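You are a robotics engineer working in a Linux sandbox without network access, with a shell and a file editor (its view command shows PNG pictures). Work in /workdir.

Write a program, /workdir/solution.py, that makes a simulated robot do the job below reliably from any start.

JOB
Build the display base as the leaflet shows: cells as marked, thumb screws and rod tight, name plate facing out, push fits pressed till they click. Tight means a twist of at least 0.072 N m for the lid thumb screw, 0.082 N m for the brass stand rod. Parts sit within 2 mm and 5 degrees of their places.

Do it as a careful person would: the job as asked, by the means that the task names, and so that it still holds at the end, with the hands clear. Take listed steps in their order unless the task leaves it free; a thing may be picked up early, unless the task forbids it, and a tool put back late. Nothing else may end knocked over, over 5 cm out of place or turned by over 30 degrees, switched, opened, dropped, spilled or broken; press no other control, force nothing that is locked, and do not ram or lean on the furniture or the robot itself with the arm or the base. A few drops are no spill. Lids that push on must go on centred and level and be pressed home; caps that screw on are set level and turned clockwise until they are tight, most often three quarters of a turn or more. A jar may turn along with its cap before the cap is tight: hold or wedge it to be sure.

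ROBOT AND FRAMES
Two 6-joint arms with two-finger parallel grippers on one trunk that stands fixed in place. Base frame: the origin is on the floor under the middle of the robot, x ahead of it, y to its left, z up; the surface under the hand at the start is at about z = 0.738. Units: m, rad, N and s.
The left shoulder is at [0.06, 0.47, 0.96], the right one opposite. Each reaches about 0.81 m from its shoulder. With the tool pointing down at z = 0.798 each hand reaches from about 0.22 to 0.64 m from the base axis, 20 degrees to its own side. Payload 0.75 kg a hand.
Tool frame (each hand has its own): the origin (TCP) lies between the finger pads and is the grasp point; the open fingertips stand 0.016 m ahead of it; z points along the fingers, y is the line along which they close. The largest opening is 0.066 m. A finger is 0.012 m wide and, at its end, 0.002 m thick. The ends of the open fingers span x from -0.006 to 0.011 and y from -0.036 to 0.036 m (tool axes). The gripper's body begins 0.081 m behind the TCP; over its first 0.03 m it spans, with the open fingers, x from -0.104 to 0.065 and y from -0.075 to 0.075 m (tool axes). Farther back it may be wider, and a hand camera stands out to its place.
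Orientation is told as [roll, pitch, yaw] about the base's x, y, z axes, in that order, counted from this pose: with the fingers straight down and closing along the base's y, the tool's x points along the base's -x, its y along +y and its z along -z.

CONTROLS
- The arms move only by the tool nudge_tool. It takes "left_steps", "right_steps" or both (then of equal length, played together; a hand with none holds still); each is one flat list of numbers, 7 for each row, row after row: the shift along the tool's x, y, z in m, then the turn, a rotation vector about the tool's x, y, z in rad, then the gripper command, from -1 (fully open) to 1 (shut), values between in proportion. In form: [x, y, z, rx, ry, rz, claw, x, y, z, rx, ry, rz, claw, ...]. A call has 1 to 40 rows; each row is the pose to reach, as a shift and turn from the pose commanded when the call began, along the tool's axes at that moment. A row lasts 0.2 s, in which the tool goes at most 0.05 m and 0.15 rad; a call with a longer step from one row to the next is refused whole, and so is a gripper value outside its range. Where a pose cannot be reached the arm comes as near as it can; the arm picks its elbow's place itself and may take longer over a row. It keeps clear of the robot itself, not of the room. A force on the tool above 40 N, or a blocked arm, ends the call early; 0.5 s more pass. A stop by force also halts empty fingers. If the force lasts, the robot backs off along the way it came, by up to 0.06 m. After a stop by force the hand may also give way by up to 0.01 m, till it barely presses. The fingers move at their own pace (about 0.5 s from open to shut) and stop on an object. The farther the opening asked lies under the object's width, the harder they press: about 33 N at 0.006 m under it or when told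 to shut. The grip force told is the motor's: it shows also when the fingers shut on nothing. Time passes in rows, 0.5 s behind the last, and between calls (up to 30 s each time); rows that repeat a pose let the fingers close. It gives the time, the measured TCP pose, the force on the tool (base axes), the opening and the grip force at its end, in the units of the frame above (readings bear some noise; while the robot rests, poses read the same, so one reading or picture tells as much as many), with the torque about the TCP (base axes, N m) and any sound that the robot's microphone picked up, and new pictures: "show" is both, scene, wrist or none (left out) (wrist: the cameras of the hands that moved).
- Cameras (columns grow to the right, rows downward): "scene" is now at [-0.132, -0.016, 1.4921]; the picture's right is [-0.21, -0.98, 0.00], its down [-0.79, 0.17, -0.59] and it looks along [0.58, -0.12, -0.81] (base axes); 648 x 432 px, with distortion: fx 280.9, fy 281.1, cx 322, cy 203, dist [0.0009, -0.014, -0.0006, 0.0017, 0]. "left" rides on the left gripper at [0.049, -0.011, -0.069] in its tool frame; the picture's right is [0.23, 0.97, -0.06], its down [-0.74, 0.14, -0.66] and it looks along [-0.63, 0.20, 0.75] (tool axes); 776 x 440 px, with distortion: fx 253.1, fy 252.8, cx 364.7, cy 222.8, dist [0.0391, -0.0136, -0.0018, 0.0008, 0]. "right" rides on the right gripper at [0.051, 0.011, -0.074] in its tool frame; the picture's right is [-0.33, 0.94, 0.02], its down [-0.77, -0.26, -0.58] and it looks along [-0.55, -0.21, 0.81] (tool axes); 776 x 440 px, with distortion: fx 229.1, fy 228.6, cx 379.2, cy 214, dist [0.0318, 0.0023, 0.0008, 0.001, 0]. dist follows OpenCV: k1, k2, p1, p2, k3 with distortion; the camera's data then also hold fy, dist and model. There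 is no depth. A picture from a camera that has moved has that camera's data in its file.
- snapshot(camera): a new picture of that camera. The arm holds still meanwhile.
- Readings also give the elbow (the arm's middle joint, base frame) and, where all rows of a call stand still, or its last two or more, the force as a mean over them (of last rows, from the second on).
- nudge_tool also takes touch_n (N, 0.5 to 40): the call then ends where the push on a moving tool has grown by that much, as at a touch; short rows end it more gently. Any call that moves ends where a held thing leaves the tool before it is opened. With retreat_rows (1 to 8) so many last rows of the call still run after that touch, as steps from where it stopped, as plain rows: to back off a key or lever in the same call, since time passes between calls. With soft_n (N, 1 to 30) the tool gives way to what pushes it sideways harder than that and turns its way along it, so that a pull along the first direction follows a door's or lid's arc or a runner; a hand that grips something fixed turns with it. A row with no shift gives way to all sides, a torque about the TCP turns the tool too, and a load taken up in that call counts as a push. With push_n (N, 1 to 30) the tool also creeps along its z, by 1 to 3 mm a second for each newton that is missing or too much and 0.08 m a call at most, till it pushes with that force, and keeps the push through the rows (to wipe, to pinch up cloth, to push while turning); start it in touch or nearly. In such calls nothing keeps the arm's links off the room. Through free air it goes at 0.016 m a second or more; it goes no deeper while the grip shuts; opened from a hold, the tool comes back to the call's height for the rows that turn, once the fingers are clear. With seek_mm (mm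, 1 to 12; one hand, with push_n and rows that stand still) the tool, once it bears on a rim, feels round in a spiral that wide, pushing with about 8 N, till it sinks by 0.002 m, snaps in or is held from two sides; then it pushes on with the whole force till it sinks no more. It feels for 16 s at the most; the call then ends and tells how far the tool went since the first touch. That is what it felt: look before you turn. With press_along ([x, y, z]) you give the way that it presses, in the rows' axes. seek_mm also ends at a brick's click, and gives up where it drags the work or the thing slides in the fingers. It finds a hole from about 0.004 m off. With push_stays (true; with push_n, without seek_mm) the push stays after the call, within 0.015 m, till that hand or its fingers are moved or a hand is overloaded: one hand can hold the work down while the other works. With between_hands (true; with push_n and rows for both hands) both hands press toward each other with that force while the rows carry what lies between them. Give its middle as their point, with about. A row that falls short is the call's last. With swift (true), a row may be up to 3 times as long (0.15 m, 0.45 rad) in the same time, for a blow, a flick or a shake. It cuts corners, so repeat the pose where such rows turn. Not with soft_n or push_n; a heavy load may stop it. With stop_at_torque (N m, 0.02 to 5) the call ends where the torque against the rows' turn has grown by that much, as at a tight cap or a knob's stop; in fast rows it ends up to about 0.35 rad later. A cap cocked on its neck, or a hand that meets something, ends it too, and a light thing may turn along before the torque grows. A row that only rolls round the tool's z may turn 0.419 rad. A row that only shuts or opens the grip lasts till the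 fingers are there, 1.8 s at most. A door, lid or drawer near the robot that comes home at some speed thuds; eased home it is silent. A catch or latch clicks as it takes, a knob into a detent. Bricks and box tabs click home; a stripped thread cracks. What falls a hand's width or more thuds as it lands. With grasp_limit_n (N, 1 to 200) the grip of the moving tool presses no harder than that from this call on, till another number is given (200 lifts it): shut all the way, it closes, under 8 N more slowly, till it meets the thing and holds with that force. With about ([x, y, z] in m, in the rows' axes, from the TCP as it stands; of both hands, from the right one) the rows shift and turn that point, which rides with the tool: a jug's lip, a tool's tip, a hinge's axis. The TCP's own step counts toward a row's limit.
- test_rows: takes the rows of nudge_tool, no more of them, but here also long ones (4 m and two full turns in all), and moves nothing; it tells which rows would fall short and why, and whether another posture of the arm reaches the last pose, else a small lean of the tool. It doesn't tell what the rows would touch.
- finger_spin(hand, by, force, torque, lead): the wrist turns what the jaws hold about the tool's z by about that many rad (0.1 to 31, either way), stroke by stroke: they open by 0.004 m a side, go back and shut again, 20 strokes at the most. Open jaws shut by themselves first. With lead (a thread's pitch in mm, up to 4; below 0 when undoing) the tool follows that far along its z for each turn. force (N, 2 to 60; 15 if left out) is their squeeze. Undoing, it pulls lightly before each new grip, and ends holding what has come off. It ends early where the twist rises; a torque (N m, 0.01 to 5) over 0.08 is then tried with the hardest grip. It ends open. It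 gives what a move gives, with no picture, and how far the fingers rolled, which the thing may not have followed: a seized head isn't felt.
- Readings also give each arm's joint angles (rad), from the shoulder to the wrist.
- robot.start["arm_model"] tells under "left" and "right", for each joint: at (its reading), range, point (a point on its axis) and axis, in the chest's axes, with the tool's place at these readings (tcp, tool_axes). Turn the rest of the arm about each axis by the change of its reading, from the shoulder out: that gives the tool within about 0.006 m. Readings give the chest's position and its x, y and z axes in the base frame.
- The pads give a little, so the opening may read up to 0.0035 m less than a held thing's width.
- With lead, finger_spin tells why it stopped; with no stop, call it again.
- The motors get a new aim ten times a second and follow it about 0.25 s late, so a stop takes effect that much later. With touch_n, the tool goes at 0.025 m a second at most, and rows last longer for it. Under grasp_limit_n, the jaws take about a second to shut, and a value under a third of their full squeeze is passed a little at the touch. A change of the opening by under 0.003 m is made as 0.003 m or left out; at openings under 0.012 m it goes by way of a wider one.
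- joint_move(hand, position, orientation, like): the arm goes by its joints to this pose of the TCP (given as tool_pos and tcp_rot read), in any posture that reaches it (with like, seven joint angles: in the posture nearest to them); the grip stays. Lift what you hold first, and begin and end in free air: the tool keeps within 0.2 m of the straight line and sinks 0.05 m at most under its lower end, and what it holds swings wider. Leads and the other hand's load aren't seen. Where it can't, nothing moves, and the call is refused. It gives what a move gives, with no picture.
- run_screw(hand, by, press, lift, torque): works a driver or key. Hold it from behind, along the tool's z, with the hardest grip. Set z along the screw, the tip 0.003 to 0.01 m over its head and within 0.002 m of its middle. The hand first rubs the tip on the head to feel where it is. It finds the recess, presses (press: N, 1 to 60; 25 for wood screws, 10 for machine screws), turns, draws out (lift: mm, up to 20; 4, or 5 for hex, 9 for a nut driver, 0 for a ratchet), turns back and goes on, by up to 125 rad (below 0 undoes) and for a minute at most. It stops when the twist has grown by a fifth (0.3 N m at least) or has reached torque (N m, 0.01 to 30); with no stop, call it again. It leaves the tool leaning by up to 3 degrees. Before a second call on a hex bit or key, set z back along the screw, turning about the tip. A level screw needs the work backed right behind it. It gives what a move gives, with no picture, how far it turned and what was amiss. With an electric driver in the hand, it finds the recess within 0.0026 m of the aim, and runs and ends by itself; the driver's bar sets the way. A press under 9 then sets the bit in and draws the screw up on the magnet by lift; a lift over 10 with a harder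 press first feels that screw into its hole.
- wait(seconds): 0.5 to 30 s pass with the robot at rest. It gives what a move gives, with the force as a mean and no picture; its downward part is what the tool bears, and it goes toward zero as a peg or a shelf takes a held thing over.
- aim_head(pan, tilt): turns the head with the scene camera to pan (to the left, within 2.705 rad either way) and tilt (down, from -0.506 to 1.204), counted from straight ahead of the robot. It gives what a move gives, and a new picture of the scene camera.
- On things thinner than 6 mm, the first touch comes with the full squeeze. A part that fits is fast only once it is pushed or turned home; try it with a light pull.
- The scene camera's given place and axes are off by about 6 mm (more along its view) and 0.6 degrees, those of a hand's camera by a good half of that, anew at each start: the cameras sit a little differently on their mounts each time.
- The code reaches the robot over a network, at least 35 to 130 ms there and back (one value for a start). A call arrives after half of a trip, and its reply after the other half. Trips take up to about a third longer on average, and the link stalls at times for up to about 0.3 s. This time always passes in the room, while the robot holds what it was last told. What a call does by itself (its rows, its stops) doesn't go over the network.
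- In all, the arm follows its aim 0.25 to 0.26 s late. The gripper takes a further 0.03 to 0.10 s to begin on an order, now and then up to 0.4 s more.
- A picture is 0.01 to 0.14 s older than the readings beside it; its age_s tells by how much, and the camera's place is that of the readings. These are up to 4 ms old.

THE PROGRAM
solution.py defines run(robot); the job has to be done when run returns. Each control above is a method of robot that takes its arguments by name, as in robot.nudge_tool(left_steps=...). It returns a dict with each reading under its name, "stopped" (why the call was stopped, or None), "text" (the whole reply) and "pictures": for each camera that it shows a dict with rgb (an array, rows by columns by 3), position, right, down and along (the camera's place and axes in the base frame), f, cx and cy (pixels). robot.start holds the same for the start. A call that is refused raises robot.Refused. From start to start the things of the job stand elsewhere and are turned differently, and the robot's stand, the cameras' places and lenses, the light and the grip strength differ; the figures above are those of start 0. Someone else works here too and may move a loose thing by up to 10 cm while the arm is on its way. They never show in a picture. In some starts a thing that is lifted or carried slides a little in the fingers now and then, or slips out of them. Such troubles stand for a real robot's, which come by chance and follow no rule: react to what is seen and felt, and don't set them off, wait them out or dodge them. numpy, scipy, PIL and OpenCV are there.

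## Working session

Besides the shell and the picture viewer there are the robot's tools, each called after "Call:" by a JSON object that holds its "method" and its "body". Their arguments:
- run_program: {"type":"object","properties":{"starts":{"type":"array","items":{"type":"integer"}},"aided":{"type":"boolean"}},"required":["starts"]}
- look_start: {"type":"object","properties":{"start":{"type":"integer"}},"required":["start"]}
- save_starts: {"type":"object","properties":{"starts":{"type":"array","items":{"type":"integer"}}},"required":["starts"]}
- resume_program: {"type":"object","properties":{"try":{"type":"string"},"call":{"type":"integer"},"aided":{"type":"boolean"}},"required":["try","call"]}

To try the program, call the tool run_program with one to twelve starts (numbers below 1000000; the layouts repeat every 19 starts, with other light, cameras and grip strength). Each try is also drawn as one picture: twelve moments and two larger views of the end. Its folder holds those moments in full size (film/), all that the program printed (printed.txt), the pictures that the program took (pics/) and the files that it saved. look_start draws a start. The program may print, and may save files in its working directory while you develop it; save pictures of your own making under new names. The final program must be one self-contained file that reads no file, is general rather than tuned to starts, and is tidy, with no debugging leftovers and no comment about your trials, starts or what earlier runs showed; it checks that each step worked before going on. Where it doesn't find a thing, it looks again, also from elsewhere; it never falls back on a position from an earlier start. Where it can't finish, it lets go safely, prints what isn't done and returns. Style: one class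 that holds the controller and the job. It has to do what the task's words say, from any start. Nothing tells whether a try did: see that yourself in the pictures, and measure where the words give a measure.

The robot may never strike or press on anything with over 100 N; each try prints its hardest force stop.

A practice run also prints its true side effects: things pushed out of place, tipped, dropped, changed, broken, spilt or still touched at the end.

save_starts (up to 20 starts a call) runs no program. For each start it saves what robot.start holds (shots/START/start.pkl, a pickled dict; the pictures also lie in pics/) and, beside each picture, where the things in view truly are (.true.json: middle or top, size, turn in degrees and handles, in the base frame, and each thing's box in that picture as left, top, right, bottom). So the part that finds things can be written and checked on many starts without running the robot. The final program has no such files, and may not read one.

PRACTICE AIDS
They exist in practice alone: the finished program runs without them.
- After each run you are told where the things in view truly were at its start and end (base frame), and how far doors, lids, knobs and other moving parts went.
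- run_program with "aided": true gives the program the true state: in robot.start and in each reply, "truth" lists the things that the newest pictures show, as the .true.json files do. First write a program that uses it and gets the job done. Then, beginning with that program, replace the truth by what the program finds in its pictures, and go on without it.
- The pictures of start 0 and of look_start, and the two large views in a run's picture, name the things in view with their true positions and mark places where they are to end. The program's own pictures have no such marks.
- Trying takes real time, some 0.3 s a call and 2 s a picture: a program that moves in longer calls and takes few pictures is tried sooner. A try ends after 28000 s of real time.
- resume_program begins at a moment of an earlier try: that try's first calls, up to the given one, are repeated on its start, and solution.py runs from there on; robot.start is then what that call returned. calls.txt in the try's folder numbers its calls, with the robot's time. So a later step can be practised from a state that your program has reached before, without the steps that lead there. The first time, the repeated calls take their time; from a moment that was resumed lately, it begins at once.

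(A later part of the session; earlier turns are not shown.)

```bash
cd /workdir && cat src/p_handle.py src/q_seat.py src/r_screw.py
```

```text
    # ------------------------------------------------------------ picking up and putting down

    def open_to(self, arm, width):
        """Sets the opening that the fingers take with the next move."""
        arm.claw = float(np.clip(1 - 2 * width / OPENING, -1, 1))

    def grip(self, arm, width):
        self.open_to(arm, width)
        self.send(arm, [arm.aim] * 2)

    def lift(self, arm, height):
        """Draws the hand up, as straight as the arm allows."""
        T = self.tool(arm)
        path = self.raised(arm, T, T[2, 3] + height) or [arm.q - (0, 2 * height, 0, 0, 0, 0)]
        self.follow(arm, self.eased(arm, [arm.q, *path], 0.02), free=False)

    def recognise(self, views, part, doubt):
        """Updates a loose part's pose from pictures taken close to it, also if it has rolled or been moved a little way."""
        things, middle, finds = self.scenery(part), apply(part.pose, part.model.middle), []
        for view in views:
            expect(view, things)
        tips = np.outer((-20 * DEG, 20 * DEG), unit(np.cross(UP, part.pose[:3, 2]))) if part.kind == "screw" else ()
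        close = fit(views, [(part.model, part.pose)], things, middle, 0.3 * doubt, 3, False, swell_of(part.model))
        for handicap, (T, share) in ((0.03, (close.move @ part.pose, close.share)), (0, self.refit(views, part, doubt, None, tips))):
            handicap += 0.06 * (norm(apply(T, part.model.frame) - apply(part.pose, part.model.frame)).mean() > 3 * MM)
            finds.append(Record(score=merit(views, part.kind, part.model, things, T, share) - handicap, pose=T))
        if max(find.score for find in finds) < 0.85:
            finds += [Record(score=find.score - 0.12, pose=find.pose) for find in find_parts(views[:1], part.kind, part.model, things, 1)]
        best = max(finds, key=lambda find: find.score)
        if best.score < 0.6:
            raise Setback(f"the {part.kind} is not where it was")
        part.pose = best.pose

    def pick(self, part, plan):
        """Takes a part up as planned; gives False where a close look shows that it needs another plan."""
        arm, grasp = self.call_up(plan.arm), plan.grasp
        part.pose = plan.start
        self.open_to(arm, grasp.width + 0.025)
        self.travel(arm, shifted(self.grasp_pose(grasp, part.pose, plan.depth), 0.045 * UP))
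        views = [self.observe(arm)]
        self.recognise(views, part, spread((4, 4, 0.7), (2, 2, 8)))
        T = self.grasp_pose(grasp, part.pose, plan.depth)
        if (self.room(shifted(T, MM * UP), plan.opening, self.scenery(part)) < -MM or not self.line(arm, self.tool(arm), T)
                or norm(step_between(plan.start, part.pose)[3:]) > 14 * DEG):
            return False
        self.open_to(arm, plan.opening)
        self.settle(arm, shifted(T, 0.018 * UP), TIP, MM, 3)
        self.settle(arm, T, TIP, 0.8 * MM, 2)
        self.recognise([self.look(arm), *views], part, spread((2, 2, 0.7), (2, 2, 4)))
        self.grip(arm, 0)
        if abs(arm.width - grasp.width + MM) > 2.5 * MM or arm.width < 0.5 * MM:
            raise Setback(f"the fingers missed the {part.kind}")
        held = inv(self.tool(arm)) @ part.pose
        squared = turn_onto(held[:3, :3] @ grasp.R[:, 1], np.array([0, 1.0, 0])) @ held[:3, :3]
        part.in_hand = pose(squared, apply(held, grasp.point) * (1, 0, 1)) @ pose(p=-grasp.point)
        arm.load, part.plan, part.origin = part, plan, part.pose
        self.lift(arm, 0.045)
        self.check_hold(arm, self.look(arm), 1.5)
        return True

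    def check_hold(self, arm, view, play=0.6):
        """Sees how the load sits in the fingers; it slides up or down and turns between the pads more easily than else."""
        part = arm.load
        if arm.width < max(part.plan.grasp.width - 6 * MM, 0.5 * MM):
            raise Setback(f"the {part.kind} has slipped")
        part.pose = view.tool @ part.in_hand
        doubt = np.c_[spread((play, 0.4, play / 2), (1.5, 5, 1.5), view.tool), np.r_[2 * MM * UP, 0, 0, 0]]
        swings = np.outer(np.array([-16, -8, 8, 16]) * DEG, view.tool[:3, 1])
        T, share = self.refit([view], part, doubt, part.plan.grasp.point, swings)
        if share < 0.7:
            wide = self.refit([view], part, spread((4, 0.4, 4), (2, 15, 2), view.tool), part.plan.grasp.point)
            T, share = wide if wide[1] > share + 0.08 else (T, share)
        if share < 0.4:
            raise Setback(f"the {part.kind} has shifted in the fingers")
        before, after = (project(view, apply(P, part.model.frame)) for P in (part.pose, T))
        if norm(after - before)[at_pixels(view.valid, before)].mean() > 0.4:
            part.pose, part.in_hand = T, inv(view.tool) @ T

    def release(self, arm):
        part = arm.load
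        self.grip(arm, part.plan.release)
        part.pose, arm.load = self.tool(arm) @ part.in_hand, None
        self.lift(arm, 0.035)

    def put_down(self, arm, P):
        """Sets the load down in the pose P."""
        part = arm.load
        self.travel(arm, shifted(P, 0.04 * UP) @ inv(part.in_hand))
        self.check_hold(arm, self.observe(arm))
        self.settle(arm, shifted(P, 0.025 * UP) @ inv(part.in_hand), TIP, MM, 2)
        self.slide(arm, shifted(P, -1.5 * MM * UP) @ inv(part.in_hand), 0.005, free=False)
        self.press(arm, [1, 0])
        self.release(arm)

    def put_back(self, arm):
        """Sets the load down where it came from, or else on any face and free spot that suit the hold."""
        part, options = arm.load, []
        obstacles = self.scenery() + self.furniture
        places = [(0.0 if norm(part.origin[:2, 3] - self.box.pose[:2, 3]) > 0.11 else 5.0, part.origin)]
        for spot, (rank, face) in itertools.product(self.free_spots(part), enumerate(FACES[part.kind][part.kind in THREADS:])):
            places += [(1.0 + rank, shifted(rest, spot)) for rest in rest_poses(part.kind, part.model, face, 8)]
        for (cost, P), k in itertools.product(places, range(SYMMETRY[part.kind])):
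            P = P @ pose(rz(2 * math.pi * k / SYMMETRY[part.kind]))
            T = P @ inv(part.in_hand)
            q = self.joints(arm, shifted(T, 0.04 * UP)) if T[2, 2] < 0 else None
            if q is not None:
                overlap = max(-self.room(T, part.plan.release, obstacles), 0)
                options.append((cost + self.strain(q, T) + overlap / MM, len(options), shifted(P, overlap * UP)))
        if not options:
            raise Setback(f"there is nowhere to put the {part.kind} down")
        self.put_down(arm, min(options)[2])

    # ------------------------------------------------------------ fitting parts

    def goal(self, step):
        """The pose in which a step's part has to end."""
        support = next(thing for thing in (self.box, *self.parts) if thing.kind == step.support)
        return support.pose @ pose(step.place, step.place[:3, 3] * self.scale * MM)

    def over(self, part, height, aside=(0, 0, 0), lean=(0, 0, 0)):
        """The pose of the tool that holds a part so high over its place, shifted aside and leaning."""
        P = self.goal(part.plan.step) @ part.plan.twin
        return stepped(P, np.r_[height * UP + aside, lean]) @ inv(part.in_hand)

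    def offset(self, arm):
        """Where the load is, seen from its place."""
        part = arm.load
        return (self.tool(arm) @ part.in_hand - self.goal(part.plan.step))[:3, 3]

    def height(self, arm):
        return self.offset(arm)[2]

    def lower(self, arm, height, aside):
        """Feels the way down from a height in short steps, till the load rests on something."""
        while height > -2 * MM:
            self.slide(arm, self.over(arm.load, height - 4.5 * MM, aside), 0.002, free=False)
            if self.height(arm) > height - 2 * MM:
                return
            height = self.height(arm)

    def wiggle(self, arm, force):
        """Rubs the load round under a light push, so that it drops into a seat nearby."""
        part, count = arm.load, np.arange(1, 31)
        size, twist = force * count / count[-1], 0.003 * (SYMMETRY[part.kind] < ROUND)
        path = [self.joints(arm, self.over(part, self.height(arm), lean=angle * UP)) for angle in twist * size * np.sin(0.45 * count)]
        forces = np.c_[size * np.cos(1.05 * count), size * np.sin(1.05 * count), 0 * count] - 4 * UP
        self.bear(arm, path + path[:1], [*forces, -4 * UP], part.in_hand[:3, 3])

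    def feel_for_hole(self, arm, aside):
        """Draws the leaning load's lower edge over its hole; where it catches, stands it up and lets it sink."""
        part = arm.load
        fit, tip, obstacles = FITS[part.kind], part.in_hand[:3, 3], self.scenery() + self.furniture
        lane, ramp = aside + fit.rim * UP, np.linspace(0, 1, 6)

        def leaning(way, spot, share=1.0):
            return self.over(part, 0, spot, share * fit.lean * np.cross(UP, way))

        def awkwardness(way):
            T = leaning(way, lane + (3 * UP - 4 * way) * MM)
            q = self.joints(arm, T)
            room = self.room(leaning(way, lane - 5 * MM * UP), arm.width, obstacles)
            return math.inf if q is None else self.strain(q, T) - room / MM

        way = min((side * unit(self.tool(arm)[:3, 1] * (1, 1, 0)) for side in (1, -1)), key=awkwardness)
        self.settle(arm, leaning(way, lane + (3 * UP - 4 * way) * MM), tip, 0.7 * MM, 3)
        self.slide(arm, leaning(way, lane - (UP + 4 * way) * MM), 0.002, free=False)
        spot, gain = self.offset(arm), math.inf
        while spot[2] > fit.rim - 2.5 * MM and gain > 0.8 * MM:
            ahead = (lane + (spot @ way + 2.5 * MM) * way - spot) * (1, 1, 0)
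            self.bear(arm, [self.joints(arm, leaning(way, spot + k * ahead)) for k in ramp], [way - 3 * UP] * len(ramp), tip)
            spot, gain = self.offset(arm), (self.offset(arm) - spot) @ way
            if spot @ way > 3.5 * MM and spot[2] > fit.rim - 2.5 * MM:
                return
        self.bear(arm, [self.joints(arm, leaning(way, spot - 2 * MM * k * UP, 1 - k)) for k in (*ramp, 1, 1)],
                  np.outer([2] * len(ramp) + [1, 0], way) - 3 * UP, tip)
        if self.height(arm) > fit.inside - 2 * MM:
            self.lower(arm, self.height(arm), self.offset(arm) * (1, 1, 0))

    def press_home(self, arm, part, most):
        """Presses harder and harder, up to a force (N), till a part clicks."""
        last = 4
        for force in (*(force for force in (14, 23, 31) if force < most), most):
            if force and not part.fast:
                self.press(arm, np.linspace(last, force, 4)[1:])
                last = force
        self.press(arm, [last / 2, 2, 1])

    def insert(self, arm):
        """Brings the load into its seat and lets go."""
        part = arm.load
        fit, tip = FITS[part.kind], part.in_hand[:3, 3]
        self.travel(arm, self.over(part, fit.rim + 0.03))
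        self.check_hold(arm, self.observe(arm))
        self.settle(arm, self.over(part, fit.rim + 6 * MM), tip, 2 * MM, 2)
        ahead = np.cross(UP, self.tool(arm)[:3, 1])
        for aside in np.outer((0, 1.5, -1.5, 3, -3), ahead * MM):
            self.check_hold(arm, self.observe(arm))
            if self.room(self.over(part, fit.inside - 2 * MM), arm.width, self.scenery()) < -1.5 * MM:
                raise Setback(f"the {part.kind} sits badly in the fingers")
            if fit.lean:
                self.feel_for_hole(arm, aside)
                if fit.inside - 2 * MM < self.height(arm) < fit.rim - 2 * MM:
                    self.lower(arm, self.height(arm), aside)
            else:
                self.settle(arm, self.over(part, fit.rim + 3 * MM, aside), tip, 0.4 * MM, 3)
                self.lower(arm, fit.rim, aside)
            for force in (2.5, 4):
                if not part.fast and fit.inside < self.height(arm) < fit.rim + (-2 if fit.lean else 3) * MM:
                    self.wiggle(arm, force)
            self.press_home(arm, part, fit.force if self.height(arm) < fit.inside + 4 * MM else 0)
            self.check_hold(arm, self.observe(arm))
            if part.fast or self.height(arm) < fit.inside:
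                part.step = part.plan.step
                return self.release(arm)
            self.lift(arm, max(fit.rim - self.height(arm), 0) + 6 * MM)
        raise Setback(f"the {part.kind} does not find its seat")

    def seated(self, views, part):
        """Whether pictures show a part in the seat where it was let go; they also tell how deep."""
        goal, fit = self.goal(part.step) @ part.plan.twin, FITS[part.kind]
        part.pose = shifted(goal, fit.inside / 3 * UP)
        part.pose, share = self.refit(views, part, spread((0.6, 0.6, 1 + fit.inside / MM / 3), (2, 2, 1)), np.zeros(3))
        miss = step_between(goal, part.pose)
        return share > 0.5 and norm(miss[:2]) < 2.5 * MM and miss[2] < fit.inside + MM

    def poke(self, part):
        """Presses a part home with the fingertips; the board takes the push through its cap once that is on."""
        top = next((other for other in self.parts if (part.kind, other.kind) == ("board", "cap") and other.step), part)
        options, obstacles = [], self.scenery(top) + self.furniture
        fold = SYMMETRY[top.kind]
        for grasp, k, arm in itertools.product(self.grasps(PRESSES[top.kind]), range(fold), self.arms.values()):
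            hold = self.grasp_pose(grasp, pose(rz(2 * math.pi * k / fold)), 0)
            T = top.pose @ hold
            on_top = apply(T, TIP)[2] > top.pose[2, 3]
            q = self.joints(arm, shifted(T, 0.03 * UP)) if T[2, 2] < -0.6 and abs(T[2, 1]) < 0.15 and on_top else None
            if q is not None and q[2] > 0.55:
                corner = np.array([np.clip(-25 * T[2, 0], -4.5, 4.5), 0, 0]) * MM
                cost = 3 * self.strain(q, T) + 0.1 * norm(q - arm.q) + 0.5 * arm.parked
                options.append((cost, len(options), arm, hold @ pose(p=-corner), grasp.width))
        for _, _, arm, hold, width in sorted(options):
            if self.room(top.pose @ hold, width, obstacles) > 0:
                break
        else:
            raise Setback(f"no hand can press the {part.kind}")
        self.open_to(self.call_up(arm), 0.04)
        self.travel(arm, shifted(top.pose @ hold, 0.025 * UP))
        self.observe(arm)
        self.open_to(arm, width)
        self.settle(arm, shifted(top.pose @ hold, 6 * MM * UP), TIP, 0.7 * MM, 3)
        self.slide(arm, shifted(top.pose @ hold, -2 * MM * UP), 0.003, free=False)
        self.press_home(arm, part, 35)
        self.lift(arm, 0.03)
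        if not part.fast:
            raise Setback(f"the {part.kind} does not click")

    # ------------------------------------------------------------ screwing

    def swing(self, part):
        """The arm that turns an upright part farthest in one hold, and the tool's poses about its axis, clockwise."""
        heights, width, _ = THREADS[part.kind]
        obstacles, best = self.scenery(part) + self.furniture, (3, None, None)
        axis = pose(p=self.goal(part.step)[:3, 3])
        for tilt, height, arm in itertools.product((0, -12, -22, 22, -30, 30, -36, -42, 42, -50), heights, self.arms.values()):
            hold = pose(ry(tilt * DEG) @ POINTING_DOWN, height * part.model.unit * UP) @ pose(p=4.5 * MM * UP - TIP)
            if best[0] > 60 or gap_between([(HAND_BODY, hold)], [(part.model, pose(p=7 * MM * UP))], 0.01) < 8 * MM:
                continue
            poses = [pose(rz(-yaw * DEG)) @ hold for yaw in range(0, 360, 5)]
            joints = [self.joints(arm, axis @ T) for T in poses]
            free = [q is not None and q[2] > 0.55 and q[4] > 0.4 and abs(q[5]) < 2.95
                    and self.line(arm, axis @ T, shifted(axis @ T, 0.03 * UP))
                    and self.room(shifted(axis @ T, 2 * MM * UP), (width + 14) * MM, obstacles) > 1.5 * MM
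                    for q, T in zip(joints, poses)]
            arc = []
            for k in range(-len(poses), len(poses)):
                smooth = free[k] and arc and abs(joints[k] - joints[k - 1]).max() < 0.25
                arc = [*arc, poses[k]] if smooth else [poses[k]] if free[k] else []
                if len(arc) * (1 - abs(tilt) / 150) > best[0]:
                    best = (len(arc) * (1 - abs(tilt) / 150), arm, arc)
        if not best[1]:
            raise Setback(f"no hand can turn the {part.kind}")
        return best[1:]

    def tighten(self, part):
        """Turns a threaded part, stroke by stroke, till it is down and the hardest grip slips on it."""
        _, width, most = THREADS[part.kind]
        arm, arc = self.swing(part)
        upright = arc[0][2, 2] < -0.999
        speed, stroke = 0.09 if upright else 0.04, (len(arc) - 1) * 5 / 360

        def holds():
            return pose(p=self.goal(part.step)[:3, 3]) @ arc

        self.open_to(self.call_up(arm), (width + 22) * MM)
        self.travel(arm, holds()[0] @ pose(p=-0.025 * UP))
        self.observe(arm)
        heights, slipped = [], 0
        while slipped < 2:
            if len(heights) * stroke > most:
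                raise Setback(f"the {part.kind} does not get tight")
            self.open_to(arm, (width + 14) * MM)
            self.settle(arm, holds()[0], TIP, 1.2 * MM, 2)
            part.pose, share = self.refit([self.observe(arm)], part, spread((0.3, 0.3, 2), (0.7, 0.7, 0)), np.zeros(3))
            heights.append((part.pose - self.goal(part.step))[2, 3])
            path = [q for q in (self.joints(arm, T) for T in holds()) if q is not None]
            self.grip(arm, 0)
            if abs(arm.width - width * part.model.unit + MM) > 2.5 * MM:
                raise Setback(f"the fingers missed the {part.kind}")
            rows = [path[0]] + self.eased(arm, path, speed)[:-4]
            self.bear(arm, rows, [-6 * UP] * len(rows), swift=upright)
            twist = arm.wrench[3:] @ arm.read[:3, 2] / arm.read[2, 2]
            down = np.mean(heights[-2:]) < 1.5 * MM
            slipped = slipped + 1 if down and twist > 0.13 else 0
            self.note(heights[-1] / MM, share, twist, (arm.aim - arm.q)[5] * 1e3)
            self.press(arm, [2, 0])
            self.open_to(arm, (width + 14) * MM)
            back = self.eased(arm, [arm.q, *path[-4::-1]], speed) if slipped < 2 else []
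            self.follow(arm, [arm.q] * 3 + back, swift=upright)
        self.slide(arm, self.tool(arm) @ pose(p=-0.025 * UP), free=False)
```

```bash
cd /workdir && cat src/n_look.py src/o_plan.py
```

```text
    # ------------------------------------------------------------ looking

    def look(self, arm):
        """A new picture from a hand's camera, placed where the camera truly is."""
        view = make_view(self.listen(self.robot.snapshot(camera=arm.hand))["pictures"][arm.hand])
        self.place_view(arm, view, arm.q, arm.width)
        return view

    def place_view(self, arm, view, q, width):
        view.arm, view.q, view.width, view.tool = arm, q, width, self.tool(arm, q)
        view.pose, view.cover = view.tool @ self.mount(arm), fingers_at(view.tool, width)

    def sighting_miss(self, arm, sighting, errors):
        """How far a camera pose that was measured lies from the one that the errors give."""
        camera, stretch = self.mount(arm, errors), 1.0
        if sighting.q is not None:
            camera = self.tool(arm, sighting.q, errors) @ camera
            stretch = arm.scale * (1 + errors[24]) / sighting.scale
        pivot = pose(p=stretch * sighting.pivot)
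        return step_between(pivot, camera @ inv(pose(sighting.camera, stretch * sighting.camera[:3, 3])) @ pivot)

    def sighting_slopes(self, arm, sighting, steps):
        miss = self.sighting_miss(arm, sighting, arm.errors)
        return miss, np.array([100 * (self.sighting_miss(arm, sighting, arm.errors + step / 100) - miss) for step in steps.T]).T

    def calibrate(self, arm, view):
        """Learns from where a picture shows the fingers and the kit how the arm's readings err."""
        known = [(self.box.model, self.box.pose), (self.mat.model, self.mat.pose)]
        ray = unit(view.tool[:3, 3] - view.pose[:3, 3])
        trials = ((None, moved_view(view, inv(view.tool)), fingers_at(np.eye(4), view.width), [], np.zeros(3)),
                  (view.q, view, known, self.scenery(self.box, self.mat), view.pose[:3, 3] - ray * view.pose[2, 3] / ray[2]))
        trials[0][1].cover = []
        for q, seen, things, others, pivot in trials:
            sighting = Record(q=q, camera=seen.pose, pivot=pivot, scale=self.scale)
            slopes = self.sighting_slopes(arm, sighting, arm.doubt)[1]
            doubt = np.linalg.cholesky(slopes @ slopes.T + spread(1, 0.3) ** 2)
            for rough in (1, 0.3):
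                result = fit([moved_view(seen, sighting.camera @ inv(seen.pose))], things, others, pivot,
                             rough * doubt + (1 - rough) * spread(1.5, 0.5))
                sighting.camera = inv(result.move) @ sighting.camera
            good = result.share > 0.55 and result.count > 60
            if good:
                sighting.weights = np.linalg.inv(np.linalg.cholesky(result.covariance + spread(0.2, 0.06) ** 2))
                arm.sightings.append(sighting)
        for _ in range(2):
            weight, pull = np.eye(len(arm.sizes)), arm.errors / (arm.sizes + 1e-12)
            for sighting in arm.sightings:
                miss, slopes = (sighting.weights @ a for a in self.sighting_slopes(arm, sighting, np.diag(arm.sizes)))
                trust = 1 / (1 + miss @ miss / 20) if hasattr(sighting, "used") else 1.0
                weight, pull, sighting.used = weight + trust * slopes.T @ slopes, pull + trust * slopes.T @ miss, True
            arm.errors = arm.errors - arm.sizes * np.linalg.solve(weight, pull)
        arm.doubt = arm.sizes[:, None] * np.linalg.cholesky(np.linalg.inv(weight))
        if arm.sizes[24]:
            self.set_scale(arm.scale * (1 + arm.errors[24]))
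        return good

    def set_scale(self, scale):
        self.scale = scale
        self.mat = Record(kind="mat", model=solid(mat_shapes(), scale), pose=np.eye(4))
        self.box = Record(kind="box", model=solid(box_shapes(), scale), pose=np.eye(4))

    def vantage(self, arm, point, distance, lowest, earlier=(), way=-UP):
        """A pose of the tool from which its camera sees a point about that way, unlike the earlier postures given."""
        random, mount, options = self.random, self.mount(arm), []
        sight = unit(mount[:3, :3] @ (0, -0.3, 1) * (1, 0.3, 1))
        for _ in range(500):
            R = turn(np.r_[random.normal(size=2) * 0.35, 0]) @ rz(random.uniform(0, 2 * math.pi)) @ POINTING_DOWN
            far = distance * random.uniform(1, 1.25)
            T = pose(R, point - R @ (mount[:3, 3] + far * sight))
            q = self.joints(arm, T)
            if q is not None and T[2, 3] > lowest and R[2, 2] < -0.7:
                novelty = min([norm((q - other) * (1, 1, 1, 2, 1, 0.7)) for other in earlier] + [1.3])
                cost = -5 * R @ sight @ way + 2 * far / distance - novelty + 0.1 * norm(q - arm.q) + 3 * max(0.7 - q[2], 0)
                options.append((cost, len(options), T))
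        for _, _, T in sorted(options):
            if self.clearance(arm, T, 0.03) >= 0.025:
                return T
        return None

    def survey(self):
        """Finds the kit from the head, then looks it over with both hands, which also calibrates them."""
        for arm in self.arms.values():
            arm.mount = inv(arm.read) @ make_view(self.robot.start["pictures"][arm.hand]).pose
            self.jump(arm, pose(POINTING_DOWN, PARK[arm.hand]))
            arm.parked = True
        for pan, tilt in ((-0.1, 0.9), (0.2, 1.0), (-0.4, 0.8)):
            view = make_view(self.take(self.robot.aim_head(pan=pan, tilt=tilt))["pictures"]["scene"])
            self.kit, scale, share = find_kit(view)
            if share > 0.45:
                break
        else:
            raise Setback("the kit is not to be seen")
        self.set_scale(scale)
        self.furniture = find_leaflet(moved_view(view, inv(self.kit)))
        views = []
        for hand, side in (("right", 1), ("left", -1)):
            arm = self.call_up(self.arms[hand])
            arm.scale = self.scale
            arm.sizes[24] *= not views
            postures, good = [], 0
            for x, y in SURVEY_SPOTS:
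                T = self.vantage(arm, np.array([side * x, y, 0]) * MM, 0.26, 0.2 if good else 0.23, postures)
                if T is not None:
                    self.travel(arm, T)
                    postures.append(arm.q)
                    views.append(self.look(arm))
                    good += self.calibrate(arm, views[-1])
            if good < 3:
                raise Setback(f"the {hand} hand's camera does not make out the kit")
            arm.scale, arm.sizes[24], arm.errors[24] = self.scale, 0, 0
        for view in views:
            self.place_view(view.arm, view, view.q, view.width)
        return views

    def search(self, views):
        """Adds the missing parts that the views show to those that are known."""
        for view in views:
            expect(view, self.scenery() + self.furniture)
        for kind in MAIN_COLOURS:
            wanted = COUNTS[kind] - sum(part.kind == kind for part in self.parts)
            model = solid(PART_SHAPES[kind], self.scale)
            for find in find_parts(views, kind, model, self.scenery() + self.furniture, wanted)[:wanted] if wanted else []:
                if find.score > (0.65 if kind == "plate" else 0.78):
                    self.parts.append(Record(kind=kind, model=model, pose=find.pose, step=None, fast=False, read=kind != "plate"))
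                    for view in views:
                        expect_too(view, model, find.pose)

    def look_round(self, arm, points, distance, way=-UP):
        """Pictures of some points, each in another posture."""
        views = []
        for point in points:
            T = self.vantage(self.call_up(arm), point, distance, 0.5 * distance * way[2] ** 2, [view.q for view in views], way)
            if T is not None:
                arm.claw = -1.0
                self.travel(arm, T)
                views.append(self.observe(arm))
        return views

    def read_marks(self, views):
        """Turns each cell's place so that its copper end lies on the orange mark in its bay."""
        for step in self.steps[:COUNTS["cell"]]:
            ends = apply(self.goal(step), np.array([(6.6, 0, 18), (6.6, 0, -18)]) * self.scale * MM)
            redness = [at_pixels(view.log, project(view, ends)) @ (1, 0, -1) for view in views
                       if in_sight(view, ends, project(view, ends)).all()]
            if sum(np.sign(plus - minus) for plus, minus in redness) < 0:
                step.place = step.place @ pose(rx(math.pi))

    def lettering(self, view, plate):
        """How dark the marks are along the middle of the plate's face that a view shows, from its left to its right."""
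        side = np.sign(apply(inv(plate.pose), view.pose[:3, 3])[1])
        x, z = np.meshgrid(np.arange(-28, 28.1, 0.5), np.arange(9, 15.1, 1.5))
        points = apply(plate.pose, np.stack([-side * x, np.full_like(x, 1.5 * side), z], -1) * plate.model.unit)
        red = between_pixels(view.log, project(view, points))[..., 0]
        return (ndimage.grey_closing(red, (1, 15)) - red).mean(0)

    def read_plate(self, plate):
        """Looks at the plate's faces and turns its pose so that the name is on its -y side and upright."""
        middle, readings = apply(plate.pose, plate.model.middle), []
        for side in (1, -1):
            out = side * plate.pose[:3, 1]
            way = -unit(out + UP)
            for view in self.look_round(self.nearest_arm(middle), [middle], 0.14, way) if out[2] > -0.5 else []:
                T, share = self.refit([view], plate, spread((3, 3, 0.5), (0.5, 0.5, 4)))
                if share < 0.45:
                    raise Setback("the plate is not where it was")
                plate.pose = T
                if unit(view.pose[:3, 3] - middle) @ out > 0.3:
                    readings.append((side, self.lettering(view, plate)))
        if not readings:
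            raise Setback("no camera gets to see the plate's face")
        side, marks = max(readings, key=lambda reading: np.median(reading[1]))
        if len(readings) == 1 and np.median(marks) < 0.08:
            side, upright = -side, plate.pose[2, 2] > -0.5
        else:
            blank = ndimage.uniform_filter1d(marks, 6)
            upright = blank[70:94].min() < blank[19:43].min()
        flip = rz(math.pi * (side > 0)) @ ry(math.pi * (not upright))
        plate.pose, plate.read = plate.pose @ pose(flip, plate.model.middle) @ pose(p=-plate.model.middle), True

    def forget(self, part):
        self.parts = [other for other in self.parts if other is not part]

    def observe(self, arm):
        """A new picture, which also tells where the mat and the box have slid and how high the hand truly is."""
        view = self.look(arm)
        self.track(view, [self.mat], [self.box, *self.parts], spread((2, 2, 0.6), (0.2, 0.2, 0.4)), 100)
        if norm(view.tool[:2, 3] - self.box.pose[:2, 3]) < 0.22 and not (arm.load and arm.load.kind == "lid"):
            built = [self.box, *(part for part in self.parts if part.step)]
            view.shows_box = self.track(view, built, [], spread((4, 4, 1.2), (0.4, 0.4, 2)), 300)
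        return view

    def track(self, view, group, riders, doubt, fewest):
        """Follows things that slide on their base; what else the picture shows to be amiss is put down to the arm."""
        arm, pivot = view.arm, view.tool[:3, 3] * (1, 1, 0) + 0.02 * UP
        held = [(arm.load.model, view.tool @ arm.load.in_hand)] if arm.load else []
        result = self.match([view], group, pivot, doubt, held)
        if result.share < 0.6 or result.count < fewest:
            return False
        slid = stepped(pose(p=pivot), step_between(pose(p=pivot), result.move @ pose(p=pivot)) * (1, 1, 0, 0, 0, 1)) @ pose(p=-pivot)
        for thing in (*group, *riders):
            thing.pose = slid @ thing.pose
        arm.fix = slid @ inv(result.move) @ arm.fix
        self.place_view(arm, view, view.q, view.width)
        return True

    def match(self, views, group, pivot, doubt, others=(), turns=(), swell=0.0):
        """The best fit for things that move as one: close to where they were, more widely, and after some turns."""
        others = [*self.scenery(*group), *others]

        def fitted(move, rough, search=True):
            things = [(thing.model, move @ thing.pose) for thing in group]
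            result = fit(views, things, others, apply(move, pivot), rough * doubt, 2 if len(turns) else 3, search, swell)
            result.move = result.move @ move
            return result

        trials = [(0, fitted(np.eye(4), 0.3)), (0.03, fitted(np.eye(4), 1))]
        trials += [(0.03, fitted(pose(turn(vector), pivot) @ pose(p=-pivot), 0.7)) for vector in turns]
        if len(turns):
            trials = [(handicap, fitted(result.move, 0.5, False)) for handicap, result in trials]
        return fitted(max(trials, key=lambda trial: trial[1].closeness - trial[0])[1].move, 0.3, False)

    def refit(self, views, thing, doubt, pivot=None, turns=()):
        """Where pictures show a thing near its known pose, and the share of its edges that they show there."""
        pivot = apply(thing.pose, thing.model.middle if pivot is None else pivot)
        result = self.match(views, [thing], pivot, doubt, (), turns, swell_of(thing.model))
        return result.move @ thing.pose, result.share

    # ------------------------------------------------------------ choosing grasps

    def grasps(self, grips):
        """All ways to take a part by some of GRIPS, each with the tool's turn in the part's frame."""
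        return [Record(R=rz(angle * DEG) @ ry(pitch * DEG) @ POINTING_DOWN, point=np.array(point) * self.scale * MM,
                       width=width * self.scale * MM, depths=np.array(depths) * MM, cost=0.1 * rank)
                for rank, (point, angles, width, depths) in enumerate(grips)
                for angle in angles for pitch in np.arange(-135, 136, 7.5)]

    def grasp_pose(self, grasp, P, depth):
        """The pose of the tool that grips a part lying at P."""
        return P @ pose(grasp.R, grasp.point) @ pose(p=depth * UP - TIP)

    def strain(self, q, T):
        """How awkward a posture is."""
        tilt = math.acos(np.clip(-T[2, 2], -1, 1))
        return (tilt ** 2 + 0.3 * tilt + 3 * max(0.75 - q[2], 0) + 3 * max(0.5 - q[4], 0)
                + 2 * max(abs(q[5]) - 2.7, 0) + 0.02 * abs(q[5]))

    def station(self, part, P, final=False):
        """How each arm can hold a part at P, as {(hand, grasp): [(cost, part pose)]}, leaving obstacles for later."""
        fold, ways = SYMMETRY[part.kind], {}
        poses = [P @ pose(rz(2 * math.pi * k / fold)) for k in range(fold)]
        grasps = self.grasps(GRIPS[part.kind] + ([] if final else SPARE_GRIPS.get(part.kind, [])))
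        for (number, grasp), S in itertools.product(enumerate(grasps), poses):
            _, slant, rise = S[2, :3] @ grasp.R
            if rise < 0.05 and abs(slant) < 0.55:
                T = self.grasp_pose(grasp, S, grasp.depths[0])
                for arm in self.arms.values():
                    q = self.joints(arm, T)
                    if q is not None and q[2] > 0.5 and abs(q[5]) < 2.95:
                        ways.setdefault((arm.hand, number), []).append((self.strain(q, T) + 4 * slant ** 2, S))
        return Record(grasps=grasps, margin=(2.5 if final else 4) * MM, checked={}, obstacles=self.scenery(part) + self.furniture,
                      ways={key: sorted(way, key=lambda option: option[0]) for key, way in ways.items()})

    def clear_way(self, station, key, grasp, depth):
        """The cheapest way of a station for one arm and grasp in which the hand has room: (cost, part pose) or None."""
        if (key, depth) not in station.checked:
            arm, best = self.arms[key[0]], None
            for cost, S in station.ways[key]:
                if best and cost >= best[0]:
                    break
                T = self.grasp_pose(grasp, S, depth)
                opening = grasp.width + 2 * station.margin
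                room = self.room(T, opening, station.obstacles)
                if room < 0.8 * MM:
                    opening = grasp.width + 3.5 * MM
                    room, cost = self.room(T, opening, station.obstacles), cost + 0.6
                cost += 0.2 * max(2 - room / MM, 0)
                if room > 0.3 * MM and (not best or cost < best[0]) and self.line(arm, T, shifted(T, 0.05 * UP)):
                    best = (cost, S, opening)
            station.checked[key, depth] = best
        return station.checked[key, depth]

    def room(self, T, width, obstacles):
        """The gap left round the hand at T and on its way up from there; its body needs more than its fingers."""
        gap = 3 * MM
        for rise in (0, 0.012, 0.035):
            *fingers, body = hand_at(shifted(T, rise * UP), width)
            gap = min(gap_between([body], obstacles, gap + 4 * MM) - 4 * MM, gap_between(fingers, obstacles, gap))
            if gap < 0:
                break
        return gap

    def link(self, part, start, end):
        """The best single grasp that takes a part from one station to another, or None."""
        grasps, best = start.grasps, None
        keys = sorted((start.ways[key][0][0] + end.ways[key][0][0] + grasps[key[1]].cost, key)
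                      for key in start.ways if key in end.ways)
        for least, key in keys:
            grasp = grasps[key[1]]
            for rank, depth in enumerate(grasp.depths):
                if best and least + 0.15 * rank + 0.05 >= best.cost:
                    break
                own = hand_at(self.grasp_pose(grasp, np.eye(4), depth), grasp.width + 8 * MM)
                if gap_between(own, [(part.model, np.eye(4))], MM) < 0.6 * MM:
                    continue
                pick = self.clear_way(start, key, grasp, depth)
                place = pick and self.clear_way(end, key, grasp, depth)
                if place and (not best or pick[0] + place[0] + grasp.cost + 0.15 * rank < best.cost):
                    best = Record(cost=pick[0] + place[0] + grasp.cost + 0.15 * rank, arm=self.arms[key[0]], grasp=grasp,
                                  depth=depth, start=pick[1], end=place[1], opening=pick[2], release=place[2], final=True)
        return best

    def free_spots(self, part):
        """Places on the mat with room to put a part down, those within easy reach of both arms first."""
        shoulders = np.array([apply(inv(self.kit), SHOULDER[hand])[:2] for hand in HANDS])
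        size = norm(part.model.high - part.model.low) / 2
        x, y = np.meshgrid(np.arange(-0.36, 0.37, 0.015), np.arange(-0.135, 0.1, 0.015))
        spots = np.c_[x.ravel(), y.ravel(), np.full(x.size, MM)]
        room = np.minimum(0.4 * self.scale - abs(spots[:, 0]), 0.15 * self.scale - abs(spots[:, 1] + 0.02)) + 0.01
        spots = apply(self.mat.pose, spots)
        for model, T in self.scenery(part):
            points = apply(T, model.frame)
            points = points[points[:, 2] > MM, :2][::2]
            room = np.minimum(room, norm(spots[:, None, :2] - points).min(1, initial=1))
        cost = norm(spots[:, None, :2] - shoulders).max(1) + 4 * np.maximum(size + 0.03 - room, 0)
        chosen = []
        for spot in spots[np.argsort(cost)][room[np.argsort(cost)] > size + 0.005]:
            if len(chosen) < 5 and all(norm(spot - other) > 0.06 for other in chosen):
                chosen.append(spot * (1, 1, 0))
        return chosen

    def route(self, part, goal):
        """The next carry toward a goal: straight there, or else to a spot from which one more carry will do."""
        start, end = self.station(part, part.pose), self.station(part, goal, final=True)
        best = self.link(part, start, end)
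        for spot in self.free_spots(part):
            if best and best.cost < (1.9 if best.final else 5):
                break
            for rest in rest_poses(part.kind, part.model, FACES[part.kind][part.kind in THREADS], 8):
                between = self.station(part, shifted(rest, spot))
                first = self.link(part, start, between)
                second = first and self.link(part, between, end)
                if second and (not best or 0.6 * first.cost + second.cost + 0.7 < best.cost):
                    best = first
                    best.cost, best.final = 0.6 * first.cost + second.cost + 0.7, False
            if best:
                break
        return best
```

```bash
cd /workdir && cat src/s_job.py src/e_find.py
```

```text
    # ------------------------------------------------------------ the job

    def loose(self, kind):
        return [part for part in self.parts if part.kind == kind and not part.step]

    def nearest_arm(self, point):
        return min(self.arms.values(), key=lambda arm: norm(apply(self.kit, point) - SHOULDER[arm.hand]) + 0.04 * arm.parked)

    def seek(self, kind, point=None):
        """Looks for a missing part: round the point where it was last, then all over the table."""
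        rounds = [[np.array([side * x, y, 0]) * MM for x, y in SURVEY_SPOTS] for side in (1, -1)]
        if point is not None:
            rounds = [[point * (1, 1, 0)] * 3, *sorted(rounds, key=lambda points: norm(np.mean(points, 0) - point))]
        for points in rounds:
            if sum(part.kind == kind for part in self.parts) < COUNTS[kind]:
                self.search(self.look_round(self.nearest_arm(np.mean(points, 0)), points, 0.22))

    def fetch(self, step):
        """Takes up a part for a step in a grasp that suits its place; on the way it may be put down and taken anew."""
        for _ in range(8):
            if not self.loose(step.kind):
                self.seek(step.kind)
            for self.in_work in self.loose(step.kind):
                if not self.in_work.read:
                    self.read_plate(self.in_work)
            plans = [(plan.cost, number, plan, part) for number, part in enumerate(self.loose(step.kind))
                     if (plan := self.route(part, self.goal(step)))]
            if not plans:
                raise Setback(f"no {step.kind} is found that a hand can take")
            _, _, plan, self.in_work = min(plans)
            plan.step, plan.twin = step, inv(self.goal(step)) @ plan.end
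            if step.kind == "lid" and plan.final:
                self.preview(plan)
            if self.pick(self.in_work, plan):
                if plan.final:
                    return plan.arm
                self.put_down(plan.arm, plan.end)
        raise Setback(f"no grasp takes the {step.kind} to its place")

    def preview(self, plan):
        """Looks at the box in the posture of a plan's end, before the load hides it."""
        self.call_up(plan.arm).claw = -1.0
        self.travel(plan.arm, shifted(self.grasp_pose(plan.grasp, plan.end, plan.depth), 0.045 * UP))
        if not self.observe(plan.arm).shows_box:
            raise Setback("the box is not where it was")

    def place(self, step):
        arm = self.fetch(step)
        part = arm.load
        self.insert(arm)
        if not part.fast:
            self.grip(arm, 0.05)
            if not self.seated([self.observe(arm)], part):
                raise Setback(f"the {part.kind} does not sit in its place")

    def fasten(self, part):
        self.in_work = part
        if part.kind in PRESSES:
            self.poke(part)
        elif part.kind in THREADS:
            self.tighten(part)
        part.fast = True

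    def undone(self):
        """What is left to do, in order, as (step, part in its seat or None); both screws go in before one is tightened."""
        seats = [(step, next((part for part in self.parts if part.step is step), None)) for step in self.steps]
        kinds = [step.kind for step in self.steps]
        return sorted((seat for seat in seats if not (seat[1] and seat[1].fast)),
                      key=lambda seat: (kinds.index(seat[0].kind), bool(seat[1]) and seat[0].kind == "screw"))

    def free_hands(self):
        """Lets go of whatever is held, where it is safe, and draws the hands up."""
        for arm in self.arms.values():
            part = arm.load
            if part and part.fast:
                part.step = part.plan.step
            if part and not part.step and arm.width > MM:
                self.lift(arm, 0.035)
                self.put_back(arm)
            elif not arm.parked:
                self.press(arm, [0])
                self.grip(arm, arm.width + 6 * MM)
                if part:
                    part.pose, arm.load = self.tool(arm) @ part.in_hand, None
                self.lift(arm, 0.04)

    def recover(self, stubborn):
        """Frees the hands and looks anew at the part in work; one that stubbornly won't click will be taken out again."""
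        self.free_hands()
        part = self.in_work
        if not part or part.fast:
            return
        point = apply(part.pose, part.model.middle)
        if part.step and not (stubborn and part.kind in PRESSES):
            if self.seated(self.look_round(self.nearest_arm(point), [point] * 2, 0.19), part):
                return
        self.forget(part)
        self.seek(part.kind, point)

    def build(self):
        """Works through the leaflet; after a setback the step is taken up again from what the cameras then show."""
        setbacks, upset = {}, False
        while self.undone():
            key = id(self.undone()[0][0])
            try:
                if upset:
                    self.recover(stubborn=setbacks.get(key, 0) % 3 == 0)
                upset = False
                for step, part in self.undone()[:1]:
                    self.fasten(part) if part else self.place(step)
            except (Setback, self.robot.Refused) as setback:
                self.say(setback)
                setbacks[key], upset = setbacks.get(key, 0) + 1, True
                if setbacks[key] > PATIENCE:
                    return
            for step, part in itertools.product(self.steps, self.parts):
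                if part.step is step and part.fast:
                    part.pose = self.goal(step)

    def take_stock(self):
        views = self.survey()
        self.search(views)
        self.read_marks(views)

    def withdraw(self):
        if any(arm.load for arm in self.arms.values()) or self.undone():
            self.free_hands()
        for arm in self.arms.values():
            self.park(arm)

    def run(self):
        for stages in ((self.take_stock, self.build), (self.withdraw,)):
            try:
                for stage in stages:
                    stage()
            except (Setback, self.robot.Refused) as setback:
                self.say(setback)
        left = [step.kind + (" (not fast)" if part else "") for step, part in self.undone()]
        print("Not done: " + ", ".join(left) if left else "The display base is built.")

    def say(self, setback):
        print(f"Setback: {setback}")


def run(robot):
    cv2.setNumThreads(1)
    Builder(robot).run()
# ---------------------------------------------------------------- finding things

def plan_view(view, xs, ys, z, pitch):
    """The picture as a map of the level z: the places of its cells, their pixels and their colours."""
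    x, y = np.meshgrid(np.arange(*xs, pitch), np.arange(*ys, pitch))
    places = np.stack([x, y, np.full_like(x, z)], -1)
    pixels = project(view, places)
    return places, pixels, between_pixels(view.rgb, pixels)


def moved_view(view, T):
    return Record(**{**vars(view), "pose": T @ view.pose})


def find_kit(view):
    """Finds the bright oblong mat with the box from the head: the kit's pose, its scale and the share of edges met."""
    level, scale, pitch = 0.747, 0.96, 4 * MM
    size = np.array([800, 300]) * scale * MM / pitch
    guesses = []
    for yaw in np.arange(-130, -49, 2) * DEG:
        places, _, rgb = plan_view(moved_view(view, pose(rz(-yaw))), (-0.9, 0.9), (0, 0.9), level, pitch)
        red = np.log(rgb[..., 0] + 12)
        inner, edge, outer = (cv2.boxFilter(red, -1, tuple((size + ring).astype(int) | 1), normalize=False)
                              for ring in (-14, 0, 14))
        score = (edge - inner) / (size.prod() - (size - 14).prod()) - (outer - edge) / ((size + 14).prod() - size.prod())
        guesses.append((score.max(), yaw, places.reshape(-1, 3)[score.argmax()]))
    _, yaw, middle = max(guesses, key=lambda guess: guess[0])
    kit = pose(rz(yaw)) @ pose(p=middle + (0, 20 * MM, 0))
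    models = solid(box_shapes(), scale), solid(mat_shapes(), scale)
    eye = view.pose[:3, 3]
    for rough in (1, 0.4):
        doubt = np.c_[spread((10, 6, 0), (0.4, 0.4, 1.5), kit), np.r_[0.025 * (kit[:3, 3] - eye), 0, 0, 0]]
        result = fit([view], [(model, kit) for model in models], [], kit[:3, 3], rough * doubt, 3)
        kit = result.move @ kit
    stretch = (eye[2] - level) / (eye[2] - kit[2, 3])
    return pose(rz(math.atan2(kit[1, 0], kit[0, 0])), eye + stretch * (kit[:3, 3] - eye)), scale * stretch, result.share


def find_leaflet(view):
    """The leaflet that leans back behind the mat, as a list of obstacles."""
    places, _, rgb = plan_view(view, (-0.4, 0.36), (-0.1, 0.42), TABLE_LEVEL * MM, 4 * MM)
    red = rgb[..., 0]
    bright = (red > 0.7 * np.median(red[places[..., 1] < 0.1])) & (places[..., 1] > 0.145)
    bright = ndimage.binary_opening(ndimage.binary_closing(bright, np.ones((1, 25))), np.ones((2, 15)))
    if not bright.any():
        return []
    low, high = places[bright].min(0), places[bright].max(0)
    board = solid([block("white", (low[0] / MM - 20, high[0] / MM + 20), (0, 60), (0, 330))], 1)
    return [(board, pose(rx(-33 * DEG), (0, low[1], low[2])))]


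def ground(things, places):
    """The height of the things' top under each place."""
    sky = np.array([0, 0, 8.0])
    rays = unit(places.reshape(-1, 3) - sky)
    depth = cast(things, sky, rays)[0]
    return np.maximum(sky[2] + depth * rays[:, 2], TABLE_LEVEL * MM).reshape(places.shape[:-1])


def expect(view, things):
    """Notes in a view which stuff each pixel would show with only these things there, and how it would look."""
    rows, columns = view.valid.shape
    view.grid = np.stack(np.meshgrid(np.arange(0.0, columns, 2), np.arange(0.0, rows, 2)), -1)
    hits = cast([*things, *view.cover], view.pose[:3, 3], rays_through(view, view.grid.reshape(-1, 2)))
    view.depth, view.stuff = (a.reshape(view.grid.shape[:2]) for a in hits[:2])
    view.depth[ndimage.binary_dilation(view.stuff == STUFF["finger"], iterations=5) | ~view.valid[::2, ::2]] = 0
    view.tints = TINTS.astype(np.float32)
    for name, affected in (("mat", slice(None)), ("table", STUFF["table"])):
        sample = view.log[::2, ::2][(view.stuff == STUFF[name]) & (view.depth > 0) & (view.depth < 0.45)]
        if len(sample) > 200:
            view.tints[affected] += np.median(sample, 0) - view.tints[STUFF[name]]


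def expect_too(view, model, T):
    """Adds one more thing to what a view is expected to show."""
    frame = project(view, apply(T, model.frame))
    near = ((view.grid >= frame.min(0)) & (view.grid <= frame.max(0))).all(-1)
    depth, stuff = cast([(model, T)], view.pose[:3, 3], rays_through(view, view.grid[near]))[:2]
    view.stuff[near] = np.where(depth < view.depth[near], stuff, view.stuff[near])
    view.depth[near] = np.minimum(depth, view.depth[near])


def likeness(view, colours, stuff):
    """The log likelihood that log colours belong to a stuff."""
    red, green, blue = np.moveaxis(np.maximum(colours, colours[..., 1:2] - 1.1) - view.tints[stuff], -1, 0)
    odd = (np.stack([green, red - green, blue - green], -1) / VARIETY[stuff]) ** 2
    return -4 * np.log1p(odd.sum(-1) / 5) - np.log(VARIETY[stuff]).sum(-1)


def evidence(view, pixels, stuffs):
    """How much (-1 to 1) pixels speak for the likeliest of some stuffs rather than for what is expected there."""
    colours = at_pixels(view.log, pixels)
    best = np.max([likeness(view, colours, stuff) for stuff in stuffs], 0)
    rival = np.maximum(likeness(view, colours, at_pixels(view.stuff, pixels / 2)), 0)
    return np.tanh((best - rival) / 3)


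def in_sight(view, points, pixels):
    return at_pixels(view.depth, pixels / 2) > norm(points - view.pose[:3, 3]) - 4 * MM


def colour_match(views, model, T):
    """How much (-1 to 1) the pictures' colours speak for a part at the pose T."""
    marks = [np.zeros(3)]
    for view in views:
        frame = project(view, apply(T, model.frame))
        pixels = np.stack(np.meshgrid(*np.linspace(frame.min(0), frame.max(0), 26).T), -1).reshape(-1, 2)
        depth, stuff = cast([(model, T)], view.pose[:3, 3], rays_through(view, pixels))[:2]
        shown = (depth < at_pixels(view.depth, pixels / 2) + 2 * MM) & (stuff != STUFF["unknown"])
        marks.append(evidence(view, pixels[shown], [stuff[shown]]))
    return np.concatenate(marks).mean()


def coloured_spots(views, kind, model, things):
    """The places just above the known things at which all pictures show a part's main colour."""
    pitch, size = 3 * MM, np.sort(model.high - model.low)
    x, y = np.meshgrid(np.arange(-0.53, 0.53, pitch), np.arange(-0.23, 0.26, pitch))
    floor = np.stack([x, y, np.minimum(ground(things, np.stack([x, y, 0 * x], -1)), 0.04)], -1)
    floor[..., 2] = ndimage.grey_opening(floor[..., 2], 13)
    points = floor + np.array(MAIN_COLOURS[kind][1])[:, None, None, None] * MM * UP
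    total, count = np.zeros((2, *points.shape[:-1]), np.float32)
    for view in views:
        close = norm(floor[..., :2] - view.pose[:2, 3]) < 1.3 * view.pose[2, 3]
        pixels = project(view, points[:, close])
        seen = in_sight(view, points[:, close], pixels)
        total[:, close] += seen * at_pixels(view.marks, pixels / 2)
        count[:, close] += seen
    sure = np.maximum(total / (count + 0.4), 0).max(0)
    too_wide = ndimage.uniform_filter(sure, int((2 * size[1] + 0.02) / pitch)) > 0.45
    sure *= ~ndimage.maximum_filter(too_wide, int((2 * size[1] + 0.05) / pitch))
    blobs = ndimage.gaussian_filter(sure, 0.22 * size[1] / pitch) - ndimage.gaussian_filter(sure, size[1] / pitch)
    peaks = (blobs == ndimage.maximum_filter(blobs, 9)) & (blobs > 0.02)
    return floor[peaks][np.argsort(-blobs[peaks])[:10]]


def rough_pose(views, poses, model, body, spot, slack):
    """The pose near a spot in which points of a part cover the most pixels of their colour; slack lets it rise and lean."""
    random = np.random.default_rng(int(10 * slack))
    extent = norm(np.ptp(apply(poses[0], model.frame), axis=0)[:2])
    sizes = np.array([0.17 * extent, 0.17 * extent, 5 * MM * slack, 5 * DEG * slack, 5 * DEG * slack, 15 * DEG])
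    poses = np.array(poses) @ pose(p=model.middle)
    guesses = np.c_[random.normal(size=(1200, 6)), random.integers(len(poses), size=1200)]
    for jitter, keep in ((0.6, 25), (0.35, 12), (0.2, 8), (0.1, 5), (0, 1)):
        T = poses[guesses[:, 6].astype(int)]
        T[:, :3, :3] = Rotation.from_rotvec(guesses[:, 3:6] * sizes[3:]).as_matrix() @ T[:, :3, :3]
        T[:, :3, 3] += spot + guesses[:, :3] * sizes[:3]
        points = (body - model.middle) @ T[:, :3, :3].transpose(0, 2, 1) + T[:, None, :3, 3]
        score = sum(at_pixels(view.marks, project(view, points) / 2).mean(1) for view in views) / len(views)
        best = np.argsort(0.004 * (guesses[:, 2:5] ** 2).sum(1) - score)[:keep]
        guesses = np.r_[guesses[best], guesses[random.choice(best, 300)] + random.normal(size=(300, 7)) * np.r_[[jitter] * 6, 0]]
    return T[best[0]] @ pose(p=-model.middle), score[best[0]]


def merit(views, kind, model, things, T, share):
    """Scores a pose of a loose part by its edges, its colours and whether it rests on something; about 1 is sure."""
    gap = 0 if kind == "rod" else gap_between([(model, T)], things, 0.01)
    return share + 0.5 * min(colour_match(views, model, T), 0.55) - 0.06 * max(abs(gap) / MM - 1.2, 0)


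def part_at(views, kind, model, things, spot):
    """The best pose for a part near a spot, with its score."""
    body = np.concatenate([wire_frame(shape) for shape in PART_SHAPES[kind] if shape.stuff in MAIN_COLOURS[kind][0]])
    body = (body.mean(0) + (body - body.mean(0)) * np.random.default_rng(0).uniform(0.7, 1, (len(body), 1))) * model.unit
    body = np.random.default_rng(0).permutation(body)[:70]
    best = Record(score=0.0, pose=None)
    for slack, (number, face) in itertools.product((0.2, 1.0, 0.7), enumerate(FACES[kind])):
        guess, hint = rough_pose(views, rest_poses(kind, model, face, 24), model, body, spot, slack)
        middle = apply(guess, model.middle)
        doubt = spread((2.5, 2.5, 3.5 * slack), (6 * slack, 6 * slack, 5))
        for yaw in () if hint < -0.2 else (0,) if SYMMETRY[kind] > 1 and abs(face[2, 2]) > 0.99 else (0, math.pi):
            T = pose(turn(yaw * guess[:3, :3] @ face[2]), middle) @ pose(p=-middle) @ guess
            for rough in (1, 0.4):
                result = fit(views, [(model, T)], things, middle, rough * doubt, 2.5, swell=swell_of(model))
                T = result.move @ T
                if result.share < 0.35:
                    break
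            else:
                score = merit(views, kind, model, things, T, result.share) - 0.1 * bool(number)
                if score > best.score + 0.02:
                    best = Record(score=score, pose=T)
        if best.score > 1.08 or (slack == 1 and number == len(FACES[kind]) - 1 and best.score < 0.3):
            break
    return best


def find_parts(views, kind, model, things, wanted):
    """Up to so many loose parts of one kind among the things that the views expect, the surest first."""
    for view in views:
        view.marks = evidence(view, view.grid, [STUFF[name] for name in MAIN_COLOURS[kind][0]]) * (view.depth > 0)
        if kind == "plate":
            view.marks = (view.marks + 2 * ndimage.maximum_filter(view.marks, 3)) / 3
    chosen = []
    for spot in coloured_spots(views, kind, model, things):
        above = spot + MAIN_COLOURS[kind][1][-1] * MM * UP
        near = sorted((view for view in views if in_sight(view, above, project(view, above))),
                      key=lambda view: norm(view.pose[:3, 3] - spot))[:7]
        find = near and part_at(near, kind, model, things, spot)
        if find and find.score:
            rivals = [other for other in chosen if gap_between([(model, find.pose)], [(model, other.pose)], MM) < -1.2 * MM
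                      or norm(apply(find.pose, model.middle) - apply(other.pose, model.middle)) < 0.01]
            if all(find.score > other.score for other in rivals):
                chosen = [other for other in chosen if not any(other is rival for rival in rivals)] + [find]
        if sum(find.score > 1 for find in chosen) >= wanted:
            break
    return sorted(chosen, key=lambda find: -find.score)


SURVEY_SPOTS = ((60, -20), (20, 100), (30, -120), (190, -110), (330, -110), (420, -20), (320, 80), (170, 90), (80, 0))
```

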